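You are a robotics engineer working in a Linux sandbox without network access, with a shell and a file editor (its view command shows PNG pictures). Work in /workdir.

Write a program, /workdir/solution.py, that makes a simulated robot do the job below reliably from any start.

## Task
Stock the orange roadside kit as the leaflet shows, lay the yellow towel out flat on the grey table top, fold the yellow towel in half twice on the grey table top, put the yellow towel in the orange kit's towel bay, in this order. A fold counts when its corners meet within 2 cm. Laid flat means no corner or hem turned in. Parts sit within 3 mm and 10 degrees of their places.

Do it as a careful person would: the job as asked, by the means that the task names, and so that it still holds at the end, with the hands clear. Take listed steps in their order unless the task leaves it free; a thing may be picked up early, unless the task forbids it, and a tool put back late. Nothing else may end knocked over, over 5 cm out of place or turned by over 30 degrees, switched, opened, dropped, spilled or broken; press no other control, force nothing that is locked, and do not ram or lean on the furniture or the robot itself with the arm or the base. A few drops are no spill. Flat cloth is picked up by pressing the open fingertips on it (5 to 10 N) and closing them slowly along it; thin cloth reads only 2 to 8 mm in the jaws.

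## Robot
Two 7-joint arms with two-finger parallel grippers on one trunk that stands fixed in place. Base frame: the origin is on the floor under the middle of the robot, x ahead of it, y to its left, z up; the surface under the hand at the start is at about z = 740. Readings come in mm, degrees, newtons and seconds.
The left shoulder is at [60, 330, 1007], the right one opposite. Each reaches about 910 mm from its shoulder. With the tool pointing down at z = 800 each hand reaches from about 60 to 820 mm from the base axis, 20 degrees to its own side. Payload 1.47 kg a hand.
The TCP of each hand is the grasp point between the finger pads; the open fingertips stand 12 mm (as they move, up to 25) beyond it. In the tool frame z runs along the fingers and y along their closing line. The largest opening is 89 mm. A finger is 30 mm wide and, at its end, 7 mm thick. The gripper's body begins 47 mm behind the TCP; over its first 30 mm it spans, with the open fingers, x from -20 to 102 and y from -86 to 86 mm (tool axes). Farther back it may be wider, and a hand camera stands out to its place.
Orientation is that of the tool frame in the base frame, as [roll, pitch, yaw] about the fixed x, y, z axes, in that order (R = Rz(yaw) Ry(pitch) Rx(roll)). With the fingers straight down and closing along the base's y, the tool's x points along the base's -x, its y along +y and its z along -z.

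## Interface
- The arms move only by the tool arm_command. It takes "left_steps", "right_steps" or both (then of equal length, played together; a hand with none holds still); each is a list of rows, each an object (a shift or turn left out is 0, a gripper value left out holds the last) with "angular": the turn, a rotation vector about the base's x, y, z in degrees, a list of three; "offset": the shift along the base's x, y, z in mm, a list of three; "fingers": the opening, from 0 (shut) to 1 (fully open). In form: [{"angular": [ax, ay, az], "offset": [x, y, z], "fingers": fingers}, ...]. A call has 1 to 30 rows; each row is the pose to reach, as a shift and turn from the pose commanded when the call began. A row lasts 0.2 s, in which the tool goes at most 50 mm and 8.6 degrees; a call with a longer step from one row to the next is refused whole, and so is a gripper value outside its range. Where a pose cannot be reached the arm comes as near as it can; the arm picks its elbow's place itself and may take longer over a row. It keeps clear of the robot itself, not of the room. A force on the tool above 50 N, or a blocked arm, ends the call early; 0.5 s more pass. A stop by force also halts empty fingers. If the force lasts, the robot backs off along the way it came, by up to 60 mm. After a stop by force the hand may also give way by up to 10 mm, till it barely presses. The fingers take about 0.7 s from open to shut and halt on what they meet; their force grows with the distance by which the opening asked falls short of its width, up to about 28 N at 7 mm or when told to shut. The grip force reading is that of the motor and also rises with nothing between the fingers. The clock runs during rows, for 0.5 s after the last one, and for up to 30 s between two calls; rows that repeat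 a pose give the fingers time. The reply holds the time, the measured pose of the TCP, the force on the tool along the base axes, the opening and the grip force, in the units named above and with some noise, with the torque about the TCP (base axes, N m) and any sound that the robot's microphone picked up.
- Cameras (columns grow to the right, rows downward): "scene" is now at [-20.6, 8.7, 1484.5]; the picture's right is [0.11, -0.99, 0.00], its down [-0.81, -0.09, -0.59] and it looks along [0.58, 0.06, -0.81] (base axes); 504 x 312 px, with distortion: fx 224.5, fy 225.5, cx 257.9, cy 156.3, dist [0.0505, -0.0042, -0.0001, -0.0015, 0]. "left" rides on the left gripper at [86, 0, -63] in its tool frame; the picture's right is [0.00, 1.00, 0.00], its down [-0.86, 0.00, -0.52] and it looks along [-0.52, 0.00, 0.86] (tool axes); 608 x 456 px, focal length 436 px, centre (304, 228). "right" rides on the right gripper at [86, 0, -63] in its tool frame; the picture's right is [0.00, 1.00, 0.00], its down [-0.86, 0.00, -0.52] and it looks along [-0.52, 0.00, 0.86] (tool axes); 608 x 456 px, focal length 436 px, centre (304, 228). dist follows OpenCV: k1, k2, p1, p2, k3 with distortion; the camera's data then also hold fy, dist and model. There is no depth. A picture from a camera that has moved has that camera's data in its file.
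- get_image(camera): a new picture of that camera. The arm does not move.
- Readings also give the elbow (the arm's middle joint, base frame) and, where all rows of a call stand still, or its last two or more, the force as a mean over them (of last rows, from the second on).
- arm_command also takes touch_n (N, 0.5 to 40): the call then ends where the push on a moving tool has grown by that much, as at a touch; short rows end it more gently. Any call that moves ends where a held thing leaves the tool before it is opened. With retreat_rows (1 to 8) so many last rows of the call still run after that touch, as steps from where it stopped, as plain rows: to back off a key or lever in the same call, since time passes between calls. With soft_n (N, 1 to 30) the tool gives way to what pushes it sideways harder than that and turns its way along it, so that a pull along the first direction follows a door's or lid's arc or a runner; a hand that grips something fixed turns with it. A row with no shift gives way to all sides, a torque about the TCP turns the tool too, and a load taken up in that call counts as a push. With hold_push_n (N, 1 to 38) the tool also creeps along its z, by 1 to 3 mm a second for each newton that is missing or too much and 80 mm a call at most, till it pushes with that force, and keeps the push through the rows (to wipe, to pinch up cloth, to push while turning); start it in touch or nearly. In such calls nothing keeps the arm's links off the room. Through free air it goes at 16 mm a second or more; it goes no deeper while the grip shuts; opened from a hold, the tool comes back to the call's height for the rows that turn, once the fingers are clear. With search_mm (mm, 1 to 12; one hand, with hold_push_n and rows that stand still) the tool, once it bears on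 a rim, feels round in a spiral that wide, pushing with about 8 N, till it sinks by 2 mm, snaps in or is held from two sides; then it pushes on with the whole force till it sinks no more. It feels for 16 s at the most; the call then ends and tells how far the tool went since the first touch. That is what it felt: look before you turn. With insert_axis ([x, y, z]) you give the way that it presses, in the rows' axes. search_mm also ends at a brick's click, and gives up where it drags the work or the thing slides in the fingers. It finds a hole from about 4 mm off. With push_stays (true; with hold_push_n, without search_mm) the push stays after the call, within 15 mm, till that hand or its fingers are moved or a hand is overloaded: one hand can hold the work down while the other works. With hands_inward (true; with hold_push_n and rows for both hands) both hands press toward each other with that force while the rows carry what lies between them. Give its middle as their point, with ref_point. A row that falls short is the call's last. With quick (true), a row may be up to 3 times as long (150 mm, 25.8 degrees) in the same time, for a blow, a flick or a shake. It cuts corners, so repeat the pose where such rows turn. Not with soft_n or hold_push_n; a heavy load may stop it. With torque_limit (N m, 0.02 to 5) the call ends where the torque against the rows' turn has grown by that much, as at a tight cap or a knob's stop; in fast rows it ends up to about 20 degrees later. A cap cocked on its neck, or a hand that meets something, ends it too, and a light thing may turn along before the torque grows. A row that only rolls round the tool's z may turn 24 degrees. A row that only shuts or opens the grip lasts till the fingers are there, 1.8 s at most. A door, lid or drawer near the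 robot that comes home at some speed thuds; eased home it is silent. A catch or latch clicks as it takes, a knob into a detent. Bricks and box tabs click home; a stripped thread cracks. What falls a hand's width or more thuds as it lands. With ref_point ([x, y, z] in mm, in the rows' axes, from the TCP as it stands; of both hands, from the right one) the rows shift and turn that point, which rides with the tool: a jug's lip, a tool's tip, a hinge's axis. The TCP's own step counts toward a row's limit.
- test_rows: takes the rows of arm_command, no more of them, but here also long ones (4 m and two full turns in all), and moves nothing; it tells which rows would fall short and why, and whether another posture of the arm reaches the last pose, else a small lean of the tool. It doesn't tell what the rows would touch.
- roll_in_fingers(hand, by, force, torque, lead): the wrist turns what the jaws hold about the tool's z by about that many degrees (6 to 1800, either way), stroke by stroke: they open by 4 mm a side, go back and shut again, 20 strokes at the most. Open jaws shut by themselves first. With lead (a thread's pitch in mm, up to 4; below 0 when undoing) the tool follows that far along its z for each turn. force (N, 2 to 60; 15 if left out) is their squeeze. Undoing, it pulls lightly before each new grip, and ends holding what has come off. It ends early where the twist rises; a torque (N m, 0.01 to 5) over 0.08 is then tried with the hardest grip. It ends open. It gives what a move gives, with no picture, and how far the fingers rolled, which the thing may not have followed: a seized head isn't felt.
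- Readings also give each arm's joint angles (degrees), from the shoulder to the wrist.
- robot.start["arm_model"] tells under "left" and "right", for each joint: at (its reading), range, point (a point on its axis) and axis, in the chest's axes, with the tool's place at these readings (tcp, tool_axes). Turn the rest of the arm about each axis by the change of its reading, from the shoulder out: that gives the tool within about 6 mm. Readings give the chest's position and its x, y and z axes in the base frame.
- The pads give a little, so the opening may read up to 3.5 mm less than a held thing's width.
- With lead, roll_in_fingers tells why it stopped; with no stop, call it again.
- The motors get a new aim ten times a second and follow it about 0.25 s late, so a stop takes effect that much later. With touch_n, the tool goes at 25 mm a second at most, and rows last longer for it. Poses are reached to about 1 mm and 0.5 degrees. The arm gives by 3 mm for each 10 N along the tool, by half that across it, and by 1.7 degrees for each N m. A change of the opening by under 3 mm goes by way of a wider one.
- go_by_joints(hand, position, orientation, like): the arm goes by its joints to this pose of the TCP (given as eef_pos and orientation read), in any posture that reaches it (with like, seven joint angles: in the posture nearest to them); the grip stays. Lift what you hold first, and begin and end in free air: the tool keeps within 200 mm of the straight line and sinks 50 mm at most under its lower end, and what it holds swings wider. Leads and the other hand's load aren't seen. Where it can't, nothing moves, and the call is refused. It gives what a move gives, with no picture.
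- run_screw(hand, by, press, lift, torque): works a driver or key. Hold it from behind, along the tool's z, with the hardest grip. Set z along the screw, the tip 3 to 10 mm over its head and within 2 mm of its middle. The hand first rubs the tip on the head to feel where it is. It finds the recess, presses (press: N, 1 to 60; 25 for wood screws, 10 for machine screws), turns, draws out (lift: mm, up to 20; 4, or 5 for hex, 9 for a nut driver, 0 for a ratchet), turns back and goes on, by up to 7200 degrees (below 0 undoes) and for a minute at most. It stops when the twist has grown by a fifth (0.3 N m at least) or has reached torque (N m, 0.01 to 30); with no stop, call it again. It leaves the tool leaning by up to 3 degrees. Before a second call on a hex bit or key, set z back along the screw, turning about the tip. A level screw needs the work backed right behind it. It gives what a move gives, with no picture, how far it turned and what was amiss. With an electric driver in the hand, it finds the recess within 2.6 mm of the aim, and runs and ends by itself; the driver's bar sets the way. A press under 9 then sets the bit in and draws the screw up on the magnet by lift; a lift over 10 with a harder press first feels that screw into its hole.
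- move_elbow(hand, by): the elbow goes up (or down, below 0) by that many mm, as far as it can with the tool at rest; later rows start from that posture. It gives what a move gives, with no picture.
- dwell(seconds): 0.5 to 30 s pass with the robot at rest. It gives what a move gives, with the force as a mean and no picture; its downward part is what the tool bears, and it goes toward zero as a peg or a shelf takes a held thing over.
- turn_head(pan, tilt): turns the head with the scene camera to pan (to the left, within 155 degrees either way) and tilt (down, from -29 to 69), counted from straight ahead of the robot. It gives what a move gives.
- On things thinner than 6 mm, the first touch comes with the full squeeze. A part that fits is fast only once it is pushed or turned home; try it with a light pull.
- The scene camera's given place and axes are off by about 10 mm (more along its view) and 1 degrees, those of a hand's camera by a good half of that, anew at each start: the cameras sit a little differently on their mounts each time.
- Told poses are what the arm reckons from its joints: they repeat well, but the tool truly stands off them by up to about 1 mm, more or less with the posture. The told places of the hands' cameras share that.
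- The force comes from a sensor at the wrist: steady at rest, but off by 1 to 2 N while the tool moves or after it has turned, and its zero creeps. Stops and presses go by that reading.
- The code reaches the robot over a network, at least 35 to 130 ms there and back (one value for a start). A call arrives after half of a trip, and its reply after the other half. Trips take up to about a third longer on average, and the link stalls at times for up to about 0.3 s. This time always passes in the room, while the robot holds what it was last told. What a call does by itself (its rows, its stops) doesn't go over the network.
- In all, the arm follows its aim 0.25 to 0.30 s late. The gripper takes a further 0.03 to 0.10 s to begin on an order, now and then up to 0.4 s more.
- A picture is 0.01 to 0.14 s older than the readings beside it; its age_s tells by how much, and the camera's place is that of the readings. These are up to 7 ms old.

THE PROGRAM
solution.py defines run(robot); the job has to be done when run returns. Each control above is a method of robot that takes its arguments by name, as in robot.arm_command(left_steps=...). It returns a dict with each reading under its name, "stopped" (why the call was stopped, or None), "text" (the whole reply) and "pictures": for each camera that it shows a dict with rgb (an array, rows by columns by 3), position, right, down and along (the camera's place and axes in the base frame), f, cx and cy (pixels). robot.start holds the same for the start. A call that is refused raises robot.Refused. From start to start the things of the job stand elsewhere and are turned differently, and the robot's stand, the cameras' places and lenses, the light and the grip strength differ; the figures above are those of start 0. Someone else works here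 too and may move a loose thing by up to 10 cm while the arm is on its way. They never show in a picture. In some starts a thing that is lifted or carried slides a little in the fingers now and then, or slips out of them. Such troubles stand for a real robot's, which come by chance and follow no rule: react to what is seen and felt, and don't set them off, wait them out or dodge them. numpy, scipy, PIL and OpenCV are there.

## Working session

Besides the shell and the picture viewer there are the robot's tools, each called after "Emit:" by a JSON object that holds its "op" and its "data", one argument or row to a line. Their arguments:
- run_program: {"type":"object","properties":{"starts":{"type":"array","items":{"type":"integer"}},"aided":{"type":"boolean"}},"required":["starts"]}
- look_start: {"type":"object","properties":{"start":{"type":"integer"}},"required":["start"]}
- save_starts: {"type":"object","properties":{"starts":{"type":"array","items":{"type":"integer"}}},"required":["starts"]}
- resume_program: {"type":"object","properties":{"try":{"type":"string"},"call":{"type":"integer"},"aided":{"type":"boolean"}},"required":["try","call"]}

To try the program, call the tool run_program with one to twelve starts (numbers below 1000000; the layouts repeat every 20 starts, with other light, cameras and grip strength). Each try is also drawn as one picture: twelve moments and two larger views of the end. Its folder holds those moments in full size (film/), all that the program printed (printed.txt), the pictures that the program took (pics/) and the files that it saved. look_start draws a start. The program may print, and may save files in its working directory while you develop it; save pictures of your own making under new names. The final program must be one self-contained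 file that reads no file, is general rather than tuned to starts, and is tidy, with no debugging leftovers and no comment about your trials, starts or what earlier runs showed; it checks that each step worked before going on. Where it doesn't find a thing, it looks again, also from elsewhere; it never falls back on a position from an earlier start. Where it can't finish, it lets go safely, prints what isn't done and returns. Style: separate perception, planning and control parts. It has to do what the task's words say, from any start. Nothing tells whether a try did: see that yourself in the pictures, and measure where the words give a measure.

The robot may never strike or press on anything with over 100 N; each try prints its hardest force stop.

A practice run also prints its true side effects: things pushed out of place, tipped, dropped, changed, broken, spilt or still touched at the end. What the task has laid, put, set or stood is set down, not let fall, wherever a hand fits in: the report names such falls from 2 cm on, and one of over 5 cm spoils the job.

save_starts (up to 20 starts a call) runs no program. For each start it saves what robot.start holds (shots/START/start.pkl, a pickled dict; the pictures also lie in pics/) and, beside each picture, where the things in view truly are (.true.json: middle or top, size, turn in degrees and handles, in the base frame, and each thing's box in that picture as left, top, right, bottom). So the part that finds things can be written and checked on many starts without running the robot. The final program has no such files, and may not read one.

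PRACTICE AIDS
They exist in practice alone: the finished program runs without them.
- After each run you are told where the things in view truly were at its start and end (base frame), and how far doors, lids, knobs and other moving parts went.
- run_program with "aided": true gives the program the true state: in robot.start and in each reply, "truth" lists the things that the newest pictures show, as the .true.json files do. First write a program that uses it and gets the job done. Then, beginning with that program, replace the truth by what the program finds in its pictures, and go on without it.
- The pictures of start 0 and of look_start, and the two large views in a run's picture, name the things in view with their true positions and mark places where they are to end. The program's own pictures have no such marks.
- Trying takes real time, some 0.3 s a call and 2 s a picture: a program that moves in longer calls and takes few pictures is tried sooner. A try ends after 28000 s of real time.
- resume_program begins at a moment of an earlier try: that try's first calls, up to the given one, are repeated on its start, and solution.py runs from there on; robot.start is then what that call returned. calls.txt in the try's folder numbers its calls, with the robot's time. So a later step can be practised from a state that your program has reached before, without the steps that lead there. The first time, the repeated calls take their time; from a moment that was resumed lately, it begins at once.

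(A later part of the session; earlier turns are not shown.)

Emit:
{"op": "run_program", "data": {
  "starts": [3,5,7,10,11,12,13,15,17,18],
  "aided": true
}}

```text
start 3: the program ran to its end; ended at 75 s after 53 calls; force stops 0; side effects: none; picture: runs/004_start3/film.png
truly, at the start (base frame, mm): green grease pot middle [360.0, -131.0, 767.0], turned -153.0 degrees; red tape roll middle [735.0, -154.0, 749.0], turned 143.0 degrees; spare wheel bearing middle [548.0, -105.0, 755.0], turned -11.0 degrees; yellow paste bottle middle [380.0, -61.0, 774.0], turned -9.0 degrees; gold wheel nut middle [333.0, -30.0, 755.0], turned 85.0 degrees; gold wheel nut middle [669.0, -310.0, 755.0], turned -129.0 degrees; gold wheel nut middle [354.0, -320.0, 750.0], turned 3.0 degrees; blue penlight middle [458.0, -239.0, 787.0], turned 174.0 degrees; yellow towel middle [480.0, 109.0, 756.0], its own corners [[562.0, 193.0, 741.0], [574.0, 42.0, 741.0], [484.0, 6.0, 750.0], [382.0, 143.0, 741.0]], 37% lying open; grey table top top [620.0, 95.0, 740.0], turned -90.0 degrees; orange kit's towel bay top [407.0, 405.0, 744.0], turned -90.0 degrees; spares board middle [460.0, -205.0, 744.0], turned -90.0 degrees; orange kit tray middle [472.0, 405.0, 750.0], turned -90.0 degrees
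truly, at the end (base frame, mm): green grease pot middle [360.0, -131.0, 767.0], turned -153.0 degrees; red tape roll middle [735.0, -154.0, 749.0], turned 143.0 degrees; spare wheel bearing middle [548.0, -105.0, 755.0], turned -11.0 degrees; yellow paste bottle middle [380.0, -61.0, 774.0], turned -9.0 degrees; gold wheel nut middle [333.0, -30.0, 755.0], turned 85.0 degrees; gold wheel nut middle [669.0, -310.0, 755.0], turned -129.0 degrees; gold wheel nut middle [354.0, -320.0, 750.0], turned 3.0 degrees; blue penlight middle [458.0, -239.0, 787.0], turned 174.0 degrees; yellow towel middle [480.0, 109.0, 756.0], its own corners [[562.0, 193.0, 741.0], [574.0, 42.0, 741.0], [484.0, 6.0, 750.0], [382.0, 143.0, 741.0]], 37% lying open; grey table top top [620.0, 95.0, 740.0], turned -90.0 degrees; orange kit's towel bay top [407.0, 405.0, 744.0], turned -90.0 degrees; spares board middle [460.0, -205.0, 744.0], turned -90.0 degrees; orange kit tray middle [472.0, 405.0, 750.0], turned -90.0 degrees; roadside kit leaflet middle [818.0, 168.0, 873.0], turned -80.0 degrees
g0.0 j[23, -7, 51, 145, -54, 58, 131] None 56.2 67 {}
pic right
cmd r p[482.1, -232.9, 908.1] F[0.9, 0.4, -0.5] w88.9 g0.0 j[34, -2, -22, 130, 0, 52, 0] None 58.5 70 {}
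pic right
cmd r p[401.7, -177.0, 903.1] F[1.1, -0.2, -0.5] w88.9 g0.1 j[18, -9, 30, 146, -53, 61, 130] None 61.3 73 {}
pic right
cmd r p[570.9, -93.9, 875.1] F[1.0, 0.5, -0.5] w88.9 g0.1 j[15, 23, 10, 102, -4, 55, 2] None 64.1 77 {}
pic right
cmd r p[472.4, -140.2, 870.7] F[0.9, 0.5, -0.6] w88.9 g0.1 j[11, 5, 13, 164, 0, -39, -1] None 66.3 80 {}
pic right
cmd r p[694.0, -309.4, 875.4] F[0.7, 0.5, -0.7] w88.9 g0.0 j[-22, 42, 34, 79, -24, 66, 12] None 68.9 84 {}
pic right
cmd r p[585.5, -312.6, 870.6] F[0.9, 0.0, -0.8] w88.9 g0.0 j[21, 14, -22, 150, -10, -33, 11] None 71.6 87 {}
pic right
cmd r p[708.2, -161.5, 868.8] F[0.9, 0.4, -1.0] w88.9 g0.1 j[0, 31, 16, 101, -16, 24, 10] None 73.2 90 {}
pic right
cmd r p[654.4, -174.9, 864.4] F[1.1, -0.2, -0.7] w88.9 g0.0 j[30, 26, -21, 131, -19, -27, 22] None 74.8 92 {}
pic right

start 5: the program ran to its end; ended at 71 s after 53 calls; force stops 0; side effects: none; picture: runs/004_start5/film.png
truly, at the start (base frame, mm): green grease pot middle [397.0, -115.0, 767.0], turned 21.0 degrees; red tape roll middle [497.0, -63.0, 757.0], turned -146.0 degrees; spare wheel bearing middle [264.0, 55.0, 750.0], turned 27.0 degrees; yellow paste bottle middle [618.0, 74.0, 774.0], turned 30.0 degrees; gold wheel nut middle [597.0, -225.0, 750.0], turned -100.0 degrees; gold wheel nut middle [584.0, -294.0, 755.0], turned -58.0 degrees; gold wheel nut middle [305.0, -207.0, 764.0], turned -139.0 degrees; blue penlight middle [349.0, -17.0, 778.0], turned -103.0 degrees; yellow towel middle [359.0, 169.0, 755.0], its own corners [[401.0, 273.0, 741.0], [469.0, 135.0, 741.0], [397.0, 80.0, 741.0], [286.0, 141.0, 741.0]], 38% lying open; grey table top top [570.0, 145.0, 740.0], turned -90.0 degrees; orange kit's towel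 bay top [357.0, 455.0, 744.0], turned -90.0 degrees; spares board middle [410.0, -155.0, 744.0], turned -90.0 degrees; orange kit tray middle [422.0, 455.0, 750.0], turned -90.0 degrees; roadside kit leaflet middle [785.0, 76.0, 873.0], turned -83.0 degrees
truly, at the end (base frame, mm): green grease pot middle [397.0, -115.0, 767.0], turned 21.0 degrees; red tape roll middle [497.0, -63.0, 757.0], turned -146.0 degrees; spare wheel bearing middle [264.0, 55.0, 750.0], turned 27.0 degrees; yellow paste bottle middle [618.0, 74.0, 774.0], turned 30.0 degrees; gold wheel nut middle [305.0, -207.0, 764.0], turned -139.0 degrees; blue penlight middle [349.0, -17.0, 778.0], turned -103.0 degrees; yellow towel middle [359.0, 169.0, 755.0], its own corners [[401.0, 273.0, 741.0], [469.0, 135.0, 741.0], [397.0, 80.0, 741.0], [286.0, 141.0, 741.0]], 38% lying open; grey table top top [570.0, 145.0, 740.0], turned -90.0 degrees; orange kit's towel bay top [357.0, 455.0, 744.0], turned -90.0 degrees; roadside kit leaflet middle [785.0, 76.0, 873.0], turned -83.0 degrees; spares board middle [410.0, -155.0, 744.0], turned -90.0 degrees; orange kit tray middle [422.0, 455.0, 750.0], turned -90.0 degrees
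88.8 g0.0 j[42, -6, 26, 147, -55, 61, 134] None 51.3 62 {}
pic right
cmd r p[518.2, -49.2, 878.0] F[-0.3, 0.1, 0.3] w88.8 g0.0 j[32, 18, 0, 108, 0, 53, 0] None 54.1 66 {}
pic right
cmd r p[425.6, -105.5, 873.2] F[-1.4, -0.1, -0.3] w88.8 g0.1 j[35, 1, -2, 169, 1, -40, 0] None 56.2 68 {}
pic right
cmd r p[609.4, -291.5, 876.4] F[-0.3, -0.3, -0.2] w88.8 g0.0 j[32, 24, -32, 105, 15, 55, -10] None 58.4 71 {}
pic right
cmd r p[500.4, -299.0, 870.9] F[-1.1, -0.2, -0.5] w88.8 g0.0 j[27, 3, -24, 166, -2, -39, 2] None 60.6 74 {}
pic right
cmd r p[621.1, -219.4, 871.1] F[-0.9, -0.1, 0.2] w88.8 g0.1 j[26, 26, -18, 99, 9, 55, -6] None 62.8 77 {}
pic right
cmd r p[514.5, -240.5, 866.7] F[-1.1, -0.2, 0.0] w88.8 g0.2 j[-4, 7, 16, 162, 3, -39, -3] None 65.0 80 {}
pic right
cmd r p[594.9, 56.9, 894.3] F[-0.9, 0.0, -0.1] w88.8 g0.1 j[60, 28, -27, 103, 25, 27, -17] None 68.0 83 {}
pic right
cmd r p[550.1, 26.4, 889.9] F[-1.2, 0.2, 0.2] w88.8 g0.0 j[8, 24, 36, 131, 32, -26, -36] None 70.4 86 {}
pic right

start 7: the program ran to its end; ended at 74 s after 53 calls; force stops 0; side effects: none; picture: runs/004_start7/film.png
truly, at the start (base frame, mm): green grease pot middle [681.0, -303.0, 758.0], turned 155.0 degrees; red tape roll middle [255.0, -162.0, 755.0], turned -179.0 degrees; spare wheel bearing middle [270.0, -37.0, 750.0], turned 64.0 degrees; yellow paste bottle middle [397.0, -273.0, 783.0], turned -135.0 degrees; gold wheel nut middle [348.0, -263.0, 764.0], turned 139.0 degrees; gold wheel nut middle [302.0, -368.0, 755.0], turned -156.0 degrees; gold wheel nut middle [410.0, -125.0, 755.0], turned 91.0 degrees; blue penlight middle [227.0, -268.0, 778.0], turned -131.0 degrees; yellow towel middle [427.0, 68.0, 755.0], its own corners [[470.0, 178.0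, 741.0], [535.0, 40.0, 741.0], [467.0, -21.0, 741.0], [351.0, 41.0, 741.0]], 36% lying open; grey table top top [570.0, 45.0, 740.0], turned -90.0 degrees; orange kit's towel bay top [357.0, 355.0, 744.0], turned -90.0 degrees; spares board middle [410.0, -255.0, 744.0], turned -90.0 degrees; orange kit tray middle [422.0, 355.0, 750.0], turned -90.0 degrees; roadside kit leaflet middle [738.0, -8.0, 873.0], turned -110.0 degrees
truly, at the end (base frame, mm): green grease pot middle [681.0, -303.0, 758.0], turned 155.0 degrees; red tape roll middle [255.0, -162.0, 755.0], turned -179.0 degrees; spare wheel bearing middle [270.0, -37.0, 750.0], turned 64.0 degrees; yellow paste bottle middle [397.0, -273.0, 783.0], turned -135.0 degrees; gold wheel nut middle [348.0, -263.0, 764.0], turned 139.0 degrees; gold wheel nut middle [302.0, -368.0, 755.0], turned -156.0 degrees; gold wheel nut middle [410.0, -125.0, 755.0], turned 91.0 degrees; blue penlight middle [227.0, -268.0, 778.0], turned -131.0 degrees; yellow towel middle [427.0, 68.0, 755.0], its own corners [[470.0, 178.0, 741.0], [535.0, 40.0, 741.0], [467.0, -21.0, 741.0], [351.0, 41.0, 741.0]], 36% lying open; grey table top top [570.0, 45.0, 740.0], turned -90.0 degrees; orange kit's towel bay top [357.0, 355.0, 744.0], turned -90.0 degrees; spares board middle [410.0, -255.0, 744.0], turned -90.0 degrees; orange kit tray middle [422.0, 355.0, 750.0], turned -90.0 degrees; roadside kit leaflet middle [751.0, -8.0, 873.0], turned -107.0 degrees
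4, 93, 160] None 52.3 62 {}
pic right
cmd r p[372.4, -256.4, 884.7] F[5.9, -3.3, 0.5] w88.8 g0.0 j[96, -80, -67, 146, -65, 93, 52] None 55.4 66 {}
pic right
cmd r p[291.2, -202.1, 880.0] F[5.4, -1.3, 0.0] w88.8 g0.0 j[118, -30, -50, 158, -60, 90, 153] None 58.0 69 {}
pic right
cmd r p[421.5, -268.5, 903.6] F[6.0, -2.8, 0.0] w88.8 g0.0 j[100, -76, -68, 137, -65, 94, 51] None 60.7 73 {}
pic right
cmd r p[344.5, -207.6, 899.3] F[4.9, -1.0, 0.0] w88.8 g0.1 j[118, -31, -58, 151, -66, 92, 148] None 63.5 76 {}
pic right
cmd r p[431.0, -111.8, 875.5] F[5.3, -2.9, 0.4] w88.8 g0.1 j[129, -67, -80, 127, -66, 83, 46] None 66.7 80 {}
pic right
cmd r p[337.9, -83.5, 871.3] F[5.0, -1.6, 0.4] w88.8 g0.1 j[154, -27, -82, 144, -74, 86, 146] None 69.3 84 {}
pic right
cmd r p[705.9, -300.8, 878.1] F[5.5, -4.1, 1.0] w88.8 g0.1 j[142, -69, -98, 70, -68, 89, 28] None 72.0 87 {}
pic right
cmd r p[597.7, -306.2, 873.8] F[5.1, -2.3, -0.1] w88.8 g0.1 j[94, -67, -93, 138, -129, 46, 77] None 74.3 90 {}
pic right

start 10: the program ran to its end; ended at 72 s after 53 calls; force stops 0; side effects: none; picture: runs/004_start10/film.png
truly, at the start (base frame, mm): green grease pot middle [312.0, -256.0, 764.0], turned -8.0 degrees; red tape roll middle [522.0, -519.0, 749.0], turned 96.0 degrees; spare wheel bearing middle [620.0, -326.0, 756.0], turned -131.0 degrees; yellow paste bottle middle [604.0, -496.0, 774.0], turned 63.0 degrees; gold wheel nut middle [419.0, -475.0, 755.0], turned -121.0 degrees; gold wheel nut middle [431.0, -364.0, 764.0], turned -80.0 degrees; gold wheel nut middle [641.0, -217.0, 755.0], turned -47.0 degrees; blue penlight middle [371.0, -519.0, 778.0], turned 18.0 degrees; yellow towel middle [486.0, -63.0, 754.0], its own corners [[509.0, 43.0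, 741.0], [605.0, -84.0, 741.0], [531.0, -170.0, 741.0], [427.0, -82.0, 741.0]], 38% lying open; grey table top top [620.0, -55.0, 740.0], turned -90.0 degrees; orange kit's towel bay top [407.0, 255.0, 744.0], turned -90.0 degrees; spares board middle [460.0, -355.0, 744.0], turned -90.0 degrees; orange kit tray middle [472.0, 255.0, 750.0], turned -90.0 degrees; roadside kit leaflet middle [781.0, -172.0, 873.0], turned -89.0 degrees
truly, at the end (base frame, mm): green grease pot middle [312.0, -256.0, 764.0], turned -8.0 degrees; spare wheel bearing middle [620.0, -326.0, 756.0], turned -131.0 degrees; gold wheel nut middle [641.0, -217.0, 755.0], turned -47.0 degrees; blue penlight middle [371.0, -519.0, 778.0], turned 18.0 degrees; yellow towel middle [486.0, -63.0, 754.0], its own corners [[509.0, 43.0, 741.0], [605.0, -84.0, 741.0], [531.0, -170.0, 741.0], [427.0, -82.0, 741.0]], 38% lying open; grey table top top [620.0, -55.0, 740.0], turned -90.0 degrees; orange kit's towel bay top [407.0, 255.0, 744.0], turned -90.0 degrees; spares board middle [460.0, -355.0, 744.0], turned -90.0 degrees; roadside kit leaflet middle [781.0, -172.0, 873.0], turned -89.0 degrees; orange kit tray middle [472.0, 255.0, 750.0], turned -90.0 degrees
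8 g0.1 j[42, -9, -7, 151, -57, 65, 139] None 52.1 62 {}
pic right
cmd r p[545.0, -528.4, 870.8] F[0.0, -0.7, -3.1] w88.8 g0.1 j[23, 24, -50, 111, 23, 54, -16] None 54.5 65 {}
pic right
cmd r p[444.4, -487.6, 865.2] F[2.4, -2.6, -2.0] w88.8 g0.1 j[-21, 2, -1, 171, 0, -43, 0] None 57.5 69 {}
pic right
cmd r p[627.9, -503.7, 895.0] F[0.3, -0.8, -3.1] w88.8 g0.1 j[-18, 27, 2, 91, 0, 60, 0] None 59.8 72 {}
pic right
cmd r p[524.4, -471.8, 890.5] F[3.0, -2.6, -3.0] w88.8 g0.0 j[-19, 3, 2, 158, 0, -32, 0] None 61.9 74 {}
pic right
cmd r p[645.1, -326.5, 877.9] F[-0.6, -0.8, -3.6] w88.8 g0.1 j[7, 27, -8, 95, 4, 57, -3] None 64.2 77 {}
pic right
cmd r p[536.1, -326.7, 872.1] F[2.3, -2.4, -2.0] w88.8 g0.1 j[-21, 7, 22, 160, 3, -37, -4] None 66.5 81 {}
pic right
cmd r p[665.3, -212.7, 875.9] F[0.2, -0.4, -3.3] w88.8 g0.0 j[27, 35, -22, 85, 14, 61, -8] None 69.0 84 {}
pic right
cmd r p[558.3, -233.9, 870.7] F[1.8, -2.3, -1.8] w88.8 g0.0 j[-30, 16, 47, 153, 18, -36, -21] None 71.5 87 {}
pic right

start 11: the program ran to its end; ended at 79 s after 53 calls; force stops 0; side effects: none; picture: runs/004_start11/film.png
truly, at the start (base frame, mm): green grease pot middle [728.0, -222.0, 758.0], turned -143.0 degrees; red tape roll middle [525.0, -259.0, 758.0], turned 175.0 degrees; spare wheel bearing middle [372.0, -404.0, 750.0], turned -124.0 degrees; yellow paste bottle middle [527.0, -357.0, 752.0], turned -175.0 degrees; gold wheel nut middle [577.0, -397.0, 755.0], turned -158.0 degrees; gold wheel nut middle [566.0, -156.0, 764.0], turned 19.0 degrees; gold wheel nut middle [526.0, -174.0, 764.0], turned 87.0 degrees; blue penlight middle [444.0, -119.0, 778.0], turned 112.0 degrees; yellow towel middle [589.0, -6.0, 754.0], its own corners [[638.0, 92.0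, 741.0], [696.0, -49.0, 741.0], [629.0, -96.0, 749.0], [512.0, -25.0, 741.0]], 39% lying open; grey table top top [670.0, 45.0, 740.0], turned -90.0 degrees; orange kit's towel bay top [457.0, 355.0, 744.0], turned -90.0 degrees; spares board middle [531.0, -237.0, 744.0], turned -85.0 degrees; orange kit tray middle [522.0, 355.0, 750.0], turned -90.0 degrees
truly, at the end (base frame, mm): green grease pot middle [728.0, -222.0, 758.0], turned -143.0 degrees; red tape roll middle [525.0, -259.0, 758.0], turned 175.0 degrees; spare wheel bearing middle [372.0, -404.0, 750.0], turned -124.0 degrees; yellow paste bottle middle [527.0, -357.0, 752.0], turned -175.0 degrees; gold wheel nut middle [566.0, -156.0, 764.0], turned 19.0 degrees; gold wheel nut middle [526.0, -174.0, 764.0], turned 87.0 degrees; blue penlight middle [444.0, -119.0, 778.0], turned 112.0 degrees; yellow towel middle [589.0, -6.0, 754.0], its own corners [[638.0, 92.0, 741.0], [696.0, -49.0, 741.0], [629.0, -96.0, 749.0], [512.0, -25.0, 741.0]], 39% lying open; grey table top top [670.0, 45.0, 740.0], turned -90.0 degrees; orange kit's towel bay top [457.0, 355.0, 744.0], turned -90.0 degrees; spares board middle [531.0, -237.0, 744.0], turned -85.0 degrees; orange kit tray middle [522.0, 355.0, 750.0], turned -90.0 degrees; roadside kit leaflet middle [874.0, 142.0, 873.0], turned -98.0 degrees
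, -5, -23, 173, 4, -38, -3] None 56.8 65 {}
pic right
cmd r p[552.5, -358.1, 874.0] F[-0.6, 0.3, -1.0] w88.9 g0.1 j[-22, 11, 20, 119, -5, 49, 4] None 59.0 68 {}
pic right
cmd r p[443.8, -352.1, 868.9] F[-0.9, -0.1, -1.4] w88.9 g0.2 j[28, -4, -30, 177, 3, -43, -3] None 61.2 71 {}
pic right
cmd r p[590.0, -147.3, 885.6] F[-1.4, 0.1, -0.9] w88.9 g0.1 j[-22, 31, 49, 100, -26, 60, 17] None 64.0 74 {}
pic right
cmd r p[487.2, -183.4, 881.3] F[-1.2, -0.1, -1.6] w88.9 g0.1 j[1, 1, 17, 165, 1, -36, -1] None 66.9 78 {}
pic right
cmd r p[602.2, -400.1, 876.5] F[-0.6, -0.4, -1.3] w88.9 g0.1 j[29, 25, -41, 105, 20, 56, -13] None 69.9 81 {}
pic right
cmd r p[493.9, -386.7, 872.4] F[-1.1, -0.4, -1.6] w88.9 g0.0 j[1, 2, -9, 167, 0, -40, 0] None 72.8 85 {}
pic right
cmd r p[752.8, -218.2, 880.3] F[-0.8, -0.1, -0.6] w88.9 g0.1 j[18, 59, -22, 43, 19, 80, -6] None 75.4 88 {}
pic right
cmd r p[646.1, -233.9, 873.9] F[-0.8, -0.2, -1.4] w88.9 g0.1 j[-16, 24, 34, 134, 27, -29, -31] None 78.5 92 {}
pic right

start 12: the program ran to its end; ended at 68 s after 53 calls; force stops 0; side effects: none; picture: runs/004_start12/film.png
truly, at the start (base frame, mm): green grease pot middle [751.0, -209.0, 758.0], turned -3.0 degrees; red tape roll middle [413.0, -391.0, 757.0], turned -178.0 degrees; spare wheel bearing middle [321.0, -131.0, 750.0], turned -147.0 degrees; yellow paste bottle middle [486.0, -438.0, 774.0], turned 33.0 degrees; gold wheel nut middle [567.0, -169.0, 755.0], turned 152.0 degrees; gold wheel nut middle [646.0, -406.0, 755.0], turned 134.0 degrees; gold wheel nut middle [266.0, -248.0, 750.0], turned 92.0 degrees; blue penlight middle [344.0, -327.0, 787.0], turned -12.0 degrees; yellow towel middle [474.0, 57.0, 756.0], its own corners [[542.0, 142.0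, 741.0], [553.0, -10.0, 741.0], [453.0, -64.0, 741.0], [408.0, 129.0, 741.0]], 34% lying open; grey table top top [620.0, -5.0, 740.0], turned -90.0 degrees; orange kit's towel bay top [407.0, 305.0, 744.0], turned -90.0 degrees; orange kit tray middle [472.0, 305.0, 750.0], turned -90.0 degrees; spares board middle [452.0, -303.0, 744.0], turned -91.0 degrees; roadside kit leaflet middle [807.0, 82.0, 873.0], turned -81.0 degrees
truly, at the end (base frame, mm): green grease pot middle [751.0, -209.0, 758.0], turned -3.0 degrees; red tape roll middle [413.0, -391.0, 757.0], turned -178.0 degrees; spare wheel bearing middle [321.0, -131.0, 750.0], turned -147.0 degrees; yellow paste bottle middle [486.0, -438.0, 774.0], turned 33.0 degrees; gold wheel nut middle [567.0, -169.0, 755.0], turned 152.0 degrees; gold wheel nut middle [266.0, -248.0, 750.0], turned 92.0 degrees; blue penlight middle [344.0, -327.0, 787.0], turned -12.0 degrees; yellow towel middle [474.0, 57.0, 756.0], its own corners [[542.0, 142.0, 741.0], [553.0, -10.0, 741.0], [453.0, -64.0, 741.0], [408.0, 129.0, 741.0]], 34% lying open; grey table top top [620.0, -5.0, 740.0], turned -90.0 degrees; orange kit's towel bay top [407.0, 305.0, 744.0], turned -90.0 degrees; spares board middle [452.0, -303.0, 744.0], turned -91.0 degrees; orange kit tray middle [472.0, 305.0, 750.0], turned -90.0 degrees; roadside kit leaflet middle [807.0, 82.0, 873.0], turned -81.0 degrees
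78, 107, 155] None 50.0 61 {}
pic right
cmd r p[510.7, -443.9, 895.0] F[-0.8, 0.5, 0.7] w88.8 g0.0 j[93, -80, -74, 118, -74, 98, 48] None 52.7 64 {}
pic right
cmd r p[463.7, -357.9, 890.3] F[-0.6, 0.4, 0.7] w88.8 g0.0 j[115, -53, -82, 138, -87, 109, 145] None 55.3 67 {}
pic right
cmd r p[591.6, -160.4, 875.7] F[-0.4, 0.4, 0.8] w88.8 g0.2 j[139, -75, -84, 98, -75, 93, 40] None 58.5 71 {}
pic right
cmd r p[488.4, -193.2, 871.7] F[-0.9, 0.4, 1.0] w88.8 g0.0 j[92, -86, -90, 158, -134, 60, 67] None 60.6 74 {}
pic right
cmd r p[671.9, -408.7, 876.5] F[-0.6, 0.2, 0.9] w88.8 g0.0 j[125, -76, -86, 81, -77, 94, 34] None 62.8 77 {}
pic right
cmd r p[563.5, -394.0, 871.6] F[-1.2, 0.5, 1.0] w88.8 g0.1 j[78, -83, -90, 146, -133, 58, 68] None 64.8 79 {}
pic right
cmd r p[723.7, -212.6, 878.5] F[-0.5, 0.5, 0.7] w88.8 g0.0 j[134, -81, -86, 95, -97, 73, 42] None 66.8 82 {}
pic right
cmd r p[669.4, -222.1, 874.5] F[-0.8, 0.3, 0.6] w88.8 g0.0 j[114, -85, -92, 124, -130, 55, 63] None 68.3 84 {}
pic right

start 13: the program ran to its end; ended at 71 s after 53 calls; force stops 0; side effects: none; picture: runs/004_start13/film.png
truly, at the start (base frame, mm): green grease pot middle [636.0, -362.0, 758.0], turned -41.0 degrees; red tape roll middle [482.0, -519.0, 749.0], turned 171.0 degrees; spare wheel bearing middle [704.0, -338.0, 750.0], turned -8.0 degrees; yellow paste bottle middle [498.0, -236.0, 752.0], turned -180.0 degrees; gold wheel nut middle [383.0, -208.0, 755.0], turned -157.0 degrees; gold wheel nut middle [337.0, -235.0, 755.0], turned -163.0 degrees; gold wheel nut middle [430.0, -438.0, 764.0], turned 125.0 degrees; blue penlight middle [661.0, -255.0, 778.0], turned -72.0 degrees; yellow towel middle [463.0, -32.0, 754.0], its own corners [[517.0, 64.0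, 741.0], [557.0, -86.0, 741.0], [487.0, -149.0, 741.0], [379.0, -27.0, 741.0]], 38% lying open; grey table top top [620.0, -55.0, 740.0], turned -90.0 degrees; orange kit's towel bay top [407.0, 255.0, 744.0], turned -90.0 degrees; spares board middle [460.0, -355.0, 744.0], turned -90.0 degrees; orange kit tray middle [472.0, 255.0, 750.0], turned -90.0 degrees
truly, at the end (base frame, mm): green grease pot middle [636.0, -362.0, 758.0], turned -41.0 degrees; red tape roll middle [482.0, -519.0, 749.0], turned 171.0 degrees; spare wheel bearing middle [704.0, -338.0, 750.0], turned -8.0 degrees; yellow paste bottle middle [498.0, -236.0, 752.0], turned -180.0 degrees; gold wheel nut middle [383.0, -208.0, 755.0], turned -157.0 degrees; gold wheel nut middle [337.0, -235.0, 755.0], turned -163.0 degrees; gold wheel nut middle [430.0, -438.0, 764.0], turned 125.0 degrees; blue penlight middle [661.0, -255.0, 778.0], turned -72.0 degrees; yellow towel middle [463.0, -32.0, 754.0], its own corners [[517.0, 64.0, 741.0], [557.0, -86.0, 741.0], [487.0, -149.0, 741.0], [379.0, -27.0, 741.0]], 38% lying open; grey table top top [620.0, -55.0, 740.0], turned -90.0 degrees; orange kit's towel bay top [407.0, 255.0, 744.0], turned -90.0 degrees; spares board middle [460.0, -355.0, 744.0], turned -90.0 degrees; orange kit tray middle [472.0, 255.0, 750.0], turned -90.0 degrees; roadside kit leaflet middle [845.0, 40.0, 873.0], turned -92.0 degrees
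] w88.7 g0.1 j[-57, -3, 31, 178, -3, -45, 2] None 49.5 59 {}
pic right
cmd r p[522.8, -232.0, 872.8] F[-0.6, 0.3, 0.2] w88.7 g0.0 j[31, 8, -19, 124, 3, 48, -2] None 52.5 62 {}
pic right
cmd r p[442.0, -174.8, 867.5] F[-0.3, 0.2, -0.1] w88.7 g0.1 j[38, 3, 5, 140, -62, 60, 136] None 56.1 66 {}
pic right
cmd r p[660.9, -363.7, 878.5] F[0.4, 0.2, 0.6] w88.7 g0.1 j[1, 30, -5, 90, 3, 59, -2] None 58.6 70 {}
pic right
cmd r p[552.3, -357.7, 873.6] F[-0.4, 0.0, 0.0] w88.7 g0.1 j[-16, 9, 14, 157, 3, -36, -4] None 60.7 72 {}
pic right
cmd r p[685.9, -252.8, 899.3] F[0.0, 0.4, 0.1] w88.7 g0.1 j[19, 36, -16, 79, 10, 66, -6] None 63.6 76 {}
pic right
cmd r p[579.0, -266.0, 894.5] F[-0.4, 0.1, 0.0] w88.7 g0.1 j[-22, 9, 32, 151, 11, -29, -12] None 66.0 79 {}
pic right
cmd r p[729.5, -338.2, 869.8] F[-0.7, 0.2, -0.1] w88.7 g0.0 j[13, 48, -23, 65, 18, 69, -8] None 68.9 82 {}
pic right
cmd r p[620.5, -337.6, 865.4] F[0.0, 0.3, 0.4] w88.7 g0.1 j[-33, 23, 40, 141, 24, -34, -29] None 71.2 86 {}
pic right

start 15: the program ran to its end; ended at 76 s after 53 calls; force stops 0; side effects: none; picture: runs/004_start15/film.png
truly, at the start (base frame, mm): green grease pot middle [728.0, -286.0, 758.0], turned 99.0 degrees; red tape roll middle [436.0, -338.0, 758.0], turned 113.0 degrees; spare wheel bearing middle [600.0, -206.0, 750.0], turned -63.0 degrees; yellow paste bottle middle [257.0, -499.0, 774.0], turned -3.0 degrees; gold wheel nut middle [327.0, -320.0, 764.0], turned 64.0 degrees; gold wheel nut middle [317.0, -477.0, 755.0], turned 76.0 degrees; gold wheel nut middle [218.0, -292.0, 750.0], turned 104.0 degrees; blue penlight middle [432.0, -247.0, 787.0], turned -47.0 degrees; yellow towel middle [436.0, -56.0, 754.0], its own corners [[478.0, 52.0, 741.0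], [542.0, -93.0, 741.0], [471.0, -147.0, 741.0], [361.0, -81.0, 741.0]], 37% lying open; grey table top top [570.0, -55.0, 740.0], turned -90.0 degrees; orange kit's towel bay top [357.0, 255.0, 744.0], turned -90.0 degrees; spares board middle [397.0, -319.0, 744.0], turned -97.0 degrees; orange kit tray middle [422.0, 255.0, 750.0], turned -90.0 degrees; roadside kit leaflet middle [762.0, -8.0, 873.0], turned -93.0 degrees
truly, at the end (base frame, mm): green grease pot middle [728.0, -286.0, 758.0], turned 99.0 degrees; red tape roll middle [436.0, -338.0, 758.0], turned 113.0 degrees; spare wheel bearing middle [600.0, -206.0, 750.0], turned -63.0 degrees; yellow paste bottle middle [257.0, -499.0, 774.0], turned -3.0 degrees; gold wheel nut middle [327.0, -320.0, 764.0], turned 64.0 degrees; gold wheel nut middle [317.0, -477.0, 755.0], turned 76.0 degrees; gold wheel nut middle [218.0, -292.0, 750.0], turned 104.0 degrees; blue penlight middle [432.0, -247.0, 787.0], turned -47.0 degrees; yellow towel middle [436.0, -56.0, 754.0], its own corners [[478.0, 52.0, 741.0], [542.0, -93.0, 741.0], [471.0, -147.0, 741.0], [361.0, -81.0, 741.0]], 37% lying open; grey table top top [570.0, -55.0, 740.0], turned -90.0 degrees; orange kit's towel bay top [357.0, 255.0, 744.0], turned -90.0 degrees; spares board middle [397.0, -319.0, 744.0], turned -97.0 degrees; roadside kit leaflet middle [763.0, -7.0, 873.0], turned -92.0 degrees; orange kit tray middle [422.0, 255.0, 750.0], turned -90.0 degrees
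, 152] None 54.0 63 {}
pic right
cmd r p[456.1, -242.0, 907.9] F[-0.1, -0.1, 0.3] w88.8 g0.1 j[104, -60, -74, 130, -57, 81, 44] None 57.2 67 {}
pic right
cmd r p[375.8, -186.2, 902.9] F[0.6, 0.1, 0.1] w88.8 g0.1 j[104, -18, -49, 148, -63, 78, 140] None 60.0 71 {}
pic right
cmd r p[460.8, -339.1, 879.1] F[-0.1, -0.2, -0.2] w88.8 g0.1 j[91, -63, -77, 133, -61, 80, 46] None 62.8 74 {}
pic right
cmd r p[395.9, -265.7, 874.1] F[0.4, -0.2, 0.2] w88.8 g0.1 j[104, -17, -64, 149, -66, 77, 145] None 65.6 78 {}
pic right
cmd r p[624.6, -200.5, 870.5] F[0.4, -0.1, 0.2] w88.8 g0.0 j[139, -59, -101, 93, -58, 78, 33] None 68.6 81 {}
pic right
cmd r p[518.2, -224.3, 866.5] F[0.2, -0.3, 0.0] w88.8 g0.1 j[93, -56, -90, 150, -133, 39, 88] None 70.8 84 {}
pic right
cmd r p[752.7, -285.7, 879.5] F[-0.8, -2.4, 2.3] w88.8 g0.1 j[159, -68, -113, 46, -58, 88, 18] None 73.1 87 {}
pic right
cmd r p[644.8, -292.2, 873.7] F[0.7, -0.1, 0.0] w88.8 g0.0 j[109, -49, -105, 126, -126, 30, 88] None 75.5 90 {}
pic right

start 17: the program ran to its end; ended at 73 s after 53 calls; force stops 0; side effects: none; picture: runs/004_start17/film.png
truly, at the start (base frame, mm): green grease pot middle [568.0, -66.0, 758.0], turned 71.0 degrees; red tape roll middle [868.0, -187.0, 749.0], turned 154.0 degrees; spare wheel bearing middle [478.0, -172.0, 759.0], turned 49.0 degrees; yellow paste bottle middle [800.0, -249.0, 774.0], turned -114.0 degrees; gold wheel nut middle [463.0, -230.0, 764.0], turned -109.0 degrees; gold wheel nut middle [651.0, -250.0, 764.0], turned -145.0 degrees; gold wheel nut middle [594.0, -370.0, 755.0], turned -96.0 degrees; blue penlight middle [545.0, -134.0, 787.0], turned -56.0 degrees; yellow towel middle [520.0, 123.0, 756.0], its own corners [[569.0, 224.0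, 741.0], [622.0, 82.0, 741.0], [543.0, -1.0, 745.0], [475.0, 117.0, 741.0]], 37% lying open; grey table top top [720.0, 95.0, 740.0], turned -90.0 degrees; orange kit's towel bay top [507.0, 405.0, 744.0], turned -90.0 degrees; spares board middle [560.0, -205.0, 744.0], turned -90.0 degrees; orange kit tray middle [572.0, 405.0, 750.0], turned -90.0 degrees
truly, at the end (base frame, mm): green grease pot middle [568.0, -66.0, 758.0], turned 71.0 degrees; red tape roll middle [868.0, -187.0, 749.0], turned 154.0 degrees; spare wheel bearing middle [478.0, -172.0, 759.0], turned 49.0 degrees; yellow paste bottle middle [800.0, -249.0, 774.0], turned -114.0 degrees; gold wheel nut middle [463.0, -230.0, 764.0], turned -109.0 degrees; blue penlight middle [545.0, -134.0, 787.0], turned -56.0 degrees; yellow towel middle [520.0, 123.0, 756.0], its own corners [[569.0, 224.0, 741.0], [622.0, 82.0, 741.0], [543.0, -1.0, 745.0], [475.0, 117.0, 741.0]], 37% lying open; grey table top top [720.0, 95.0, 740.0], turned -90.0 degrees; orange kit's towel bay top [507.0, 405.0, 744.0], turned -90.0 degrees; spares board middle [560.0, -205.0, 744.0], turned -90.0 degrees; orange kit tray middle [572.0, 405.0, 750.0], turned -90.0 degrees; roadside kit leaflet middle [951.0, 146.0, 873.0], turned -91.0 degrees
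 8, -5, 157, -1, -35, 1] None 53.6 63 {}
pic right
cmd r p[619.6, -371.9, 875.9] F[-1.0, -2.8, -2.7] w88.7 g0.0 j[-25, 24, 24, 102, -12, 56, 7] None 56.7 67 {}
pic right
cmd r p[511.2, -363.7, 871.1] F[-0.4, -2.5, -1.7] w88.7 g0.1 j[-30, 5, 26, 164, 3, -39, -4] None 59.0 70 {}
pic right
cmd r p[675.6, -246.2, 884.1] F[-1.2, -2.7, -3.1] w88.7 g0.1 j[18, 34, -14, 83, 9, 63, -5] None 62.1 74 {}
pic right
cmd r p[568.7, -261.0, 880.1] F[-0.3, -2.3, -2.2] w88.7 g0.0 j[-11, 10, 21, 153, 6, -33, -7] None 64.5 77 {}
pic right
cmd r p[772.8, -251.9, 895.1] F[-0.5, -2.5, -1.9] w88.7 g0.0 j[20, 38, -18, 86, 18, 33, -11] None 66.4 79 {}
pic right
cmd r p[717.3, -256.7, 891.3] F[0.2, -2.4, -0.6] w88.7 g0.0 j[-3, 28, 16, 120, 27, -19, -28] None 67.9 82 {}
pic right
cmd r p[811.8, -197.8, 858.5] F[0.1, -2.1, -1.8] w88.7 g0.0 j[21, 46, -11, 86, 29, 9, -22] None 70.1 84 {}
pic right
cmd r p[760.0, -205.6, 839.6] F[0.3, -2.2, -1.6] w88.7 g0.0 j[-10, 52, 29, 108, 12, -43, -30] None 72.4 87 {}
pic right

start 18: the program ran to its end; ended at 74 s after 53 calls; force stops 0; side effects: none; picture: runs/004_start18/film.png
truly, at the start (base frame, mm): green grease pot middle [408.0, -102.0, 763.0], turned 2.0 degrees; red tape roll middle [271.0, -23.0, 749.0], turned -107.0 degrees; spare wheel bearing middle [704.0, -180.0, 750.0], turned 50.0 degrees; yellow paste bottle middle [478.0, -357.0, 774.0], turned 47.0 degrees; gold wheel nut middle [553.0, -259.0, 764.0], turned -60.0 degrees; gold wheel nut middle [423.0, -253.0, 764.0], turned -66.0 degrees; gold wheel nut middle [529.0, -57.0, 755.0], turned -156.0 degrees; blue penlight middle [358.0, -404.0, 778.0], turned 85.0 degrees; yellow towel middle [456.0, 123.0, 755.0], its own corners [[540.0, 189.0, 741.0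], [539.0, 41.0, 741.0], [416.0, 9.0, 741.0], [394.0, 132.0, 741.0]], 37% lying open; grey table top top [570.0, 95.0, 740.0], turned -90.0 degrees; orange kit's towel bay top [357.0, 405.0, 744.0], turned -90.0 degrees; spares board middle [410.0, -205.0, 744.0], turned -90.0 degrees; orange kit tray middle [422.0, 405.0, 750.0], turned -90.0 degrees; roadside kit leaflet middle [746.0, 155.0, 873.0], turned -91.0 degrees
truly, at the end (base frame, mm): green grease pot middle [408.0, -102.0, 763.0], turned 2.0 degrees; red tape roll middle [271.0, -23.0, 749.0], turned -107.0 degrees; spare wheel bearing middle [704.0, -180.0, 750.0], turned 50.0 degrees; yellow paste bottle middle [478.0, -357.0, 774.0], turned 47.0 degrees; gold wheel nut middle [423.0, -253.0, 764.0], turned -66.0 degrees; gold wheel nut middle [529.0, -57.0, 755.0], turned -156.0 degrees; blue penlight middle [358.0, -404.0, 778.0], turned 85.0 degrees; yellow towel middle [456.0, 123.0, 755.0], its own corners [[540.0, 189.0, 741.0], [539.0, 41.0, 741.0], [416.0, 9.0, 741.0], [394.0, 132.0, 741.0]], 37% lying open; grey table top top [570.0, 95.0, 740.0], turned -90.0 degrees; orange kit's towel bay top [357.0, 405.0, 744.0], turned -90.0 degrees; spares board middle [410.0, -205.0, 744.0], turned -90.0 degrees; orange kit tray middle [422.0, 405.0, 750.0], turned -90.0 degrees; roadside kit leaflet middle [746.0, 155.0, 873.0], turned -91.0 degrees
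 g0.0 j[13, -12, 38, 152, -50, 59, 134] None 52.0 61 {}
pic right
cmd r p[502.4, -358.9, 895.0] F[1.6, -0.2, -2.1] w88.8 g0.0 j[23, 0, -27, 129, 0, 50, 0] None 54.5 64 {}
pic right
cmd r p[441.5, -283.3, 890.6] F[2.8, -0.5, -0.5] w88.8 g0.1 j[14, -4, 16, 144, -57, 61, 133] None 57.3 67 {}
pic right
cmd r p[551.1, -44.6, 876.2] F[1.8, -0.6, -2.2] w88.8 g0.1 j[17, 24, 15, 100, -7, 56, 5] None 60.6 71 {}
pic right
cmd r p[457.1, -99.3, 871.1] F[1.5, 0.1, -1.7] w88.8 g0.0 j[26, 5, 4, 163, 1, -38, 0] None 62.9 73 {}
pic right
cmd r p[578.0, -255.2, 885.5] F[1.5, -0.1, -2.0] w88.8 g0.1 j[24, 15, -17, 111, 5, 53, -3] None 65.0 76 {}
pic right
cmd r p[470.3, -270.9, 879.9] F[2.5, -0.1, -1.8] w88.8 g0.1 j[-29, -4, 37, 172, -3, -38, 4] None 67.4 79 {}
pic right
cmd r p[728.2, -173.5, 870.8] F[1.4, -0.4, -1.9] w88.8 g0.0 j[27, 53, -27, 56, 22, 74, -8] None 71.0 84 {}
pic right
cmd r p[623.6, -197.7, 865.7] F[2.0, -0.4, -1.5] w88.8 g0.0 j[-25, 29, 49, 136, 35, -35, -42] None 74.2 87 {}
pic right
```

```bash
cd /workdir; for D in $(ls -d runs/* | tail -10); do grep cmd $D/printed.txt | tail -1 | cut -c1-200; done; head -5 $D/printed.txt
```

```text
cmd r p[558.3, -233.9, 870.7] F[1.8, -2.3, -1.8] w88.8 g0.0 j[-30, 16, 47, 153, 18, -36, -21] None 71.5 87 {}
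cmd r p[646.1, -233.9, 873.9] F[-0.8, -0.2, -1.4] w88.9 g0.1 j[-16, 24, 34, 134, 27, -29, -31] None 78.5 92 {}
cmd r p[669.4, -222.1, 874.5] F[-0.8, 0.3, 0.6] w88.8 g0.0 j[114, -85, -92, 124, -130, 55, 63] None 68.3 84 {}
cmd r p[620.5, -337.6, 865.4] F[0.0, 0.3, 0.4] w88.7 g0.1 j[-33, 23, 40, 141, 24, -34, -29] None 71.2 86 {}
cmd r p[644.8, -292.2, 873.7] F[0.7, -0.1, 0.0] w88.8 g0.0 j[109, -49, -105, 126, -126, 30, 88] None 75.5 90 {}
cmd r p[760.0, -205.6, 839.6] F[0.3, -2.2, -1.6] w88.7 g0.0 j[-10, 52, 29, 108, 12, -43, -30] None 72.4 87 {}
cmd r p[623.6, -197.7, 865.7] F[2.0, -0.4, -1.5] w88.8 g0.0 j[-25, 29, 49, 136, 35, -35, -42] None 74.2 87 {}
cmd r p[654.4, -174.9, 864.4] F[1.1, -0.2, -0.7] w88.9 g0.0 j[30, 26, -21, 131, -19, -27, 22] None 74.8 92 {}
cmd r p[550.1, 26.4, 889.9] F[-1.2, 0.2, 0.2] w88.8 g0.0 j[8, 24, 36, 131, 32, -26, -36] None 70.4 86 {}
cmd r p[597.7, -306.2, 873.8] F[5.1, -2.3, -0.1] w88.8 g0.1 j[94, -67, -93, 138, -129, 46, 77] None 74.3 90 {}
gbj l p[419.7, 380.4, 1049.9] F[3.1, 2.2, 0.0] w88.8 g0.0 j[-2, -22, -4, 125, -2, 77, -6] None 3.6 3 {}
gbj r p[420.2, -380.5, 1050.2] F[5.7, -3.3, 0.5] w88.8 g0.0 j[-1, -22, -5, 125, -1, 77, -5] None 7.2 6 {}
pic scene
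cmd l p[431.6, 354.3, 1056.1] F[4.6, 2.0, 0.4] w88.8 g0.0 j[-1, -45, -3, 151, 0, 42, -4] r p[519.5, -254.5, 1065.4] F[5.4, -2.6, 0.4] w88.8 g0.0 j[1, -24, 8, 136, -3, 37, 12] None 8.9 9 {}
pic left
```

```bash
cd /workdir
python3 - <<'E'
import pickle,cv2,numpy as np,glob
rows=[]
for s in [3,7,15,17]:
    D=pickle.load(open(f'runs/004_start{s}/data.pkl','rb'))
    ims=[d['pic']['rgb'][...,::-1] for d in D if d['tag']=='survey'][:2]+[d['pic']['rgb'][...,::-1] for d in D if d['tag']=='tray'][:1]+[d['pic']['rgb'][...,::-1] for d in D if d['tag']=='towel'][:1]
    print([(d['pic']['f'],d['pic']['cx'],d['pic']['cy'],d['pic'].get('dist')) for d in D[1:3]])
    rows.append(np.hstack(ims))
cv2.imwrite('/tmp/m.png',cv2.resize(np.vstack(rows),None,fx=.75,fy=.75,interpolation=cv2.INTER_AREA))
def proj(p,X):
    d=np.array(X)-p['position']; z=d@p['along']; return p['cx']+p['f']*(d@p['right'])/z,p['cy']+p['f']*(d@p['down'])/z
rows=[]
for s in [3,5,7,10,11,12,13,15,17,18]:
    D=pickle.load(open(f'runs/004_start{s}/data.pkl','rb'))
    P=[d for d in D if d['tag'][0]=='part']
    ims=[]
    L=sorted(P[::2],key=lambda d:d['tag'][1]['name'])+[d for d in P[1::2] if 'bear' in d['tag'][1]['name']]
    for d in L:
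        u,v=proj(d['pic'],d['tag'][1]['centre'])
        ims.append(cv2.getRectSubPix(np.ascontiguousarray(d['pic']['rgb'][...,::-1]),(150,140),(u,v)))
    rows.append(np.hstack(ims))
cv2.imwrite('/tmp/m2.png',np.vstack(rows))
E
```

```text
[(436.1, 304.0, 228.0, None), (436.1, 304.0, 228.0, None)]
[(436.1, 304.0, 228.0, None), (436.1, 304.0, 228.0, None)]
[(436.1, 304.0, 228.0, None), (436.1, 304.0, 228.0, None)]
[(436.1, 304.0, 228.0, None), (436.1, 304.0, 228.0, None)]
```

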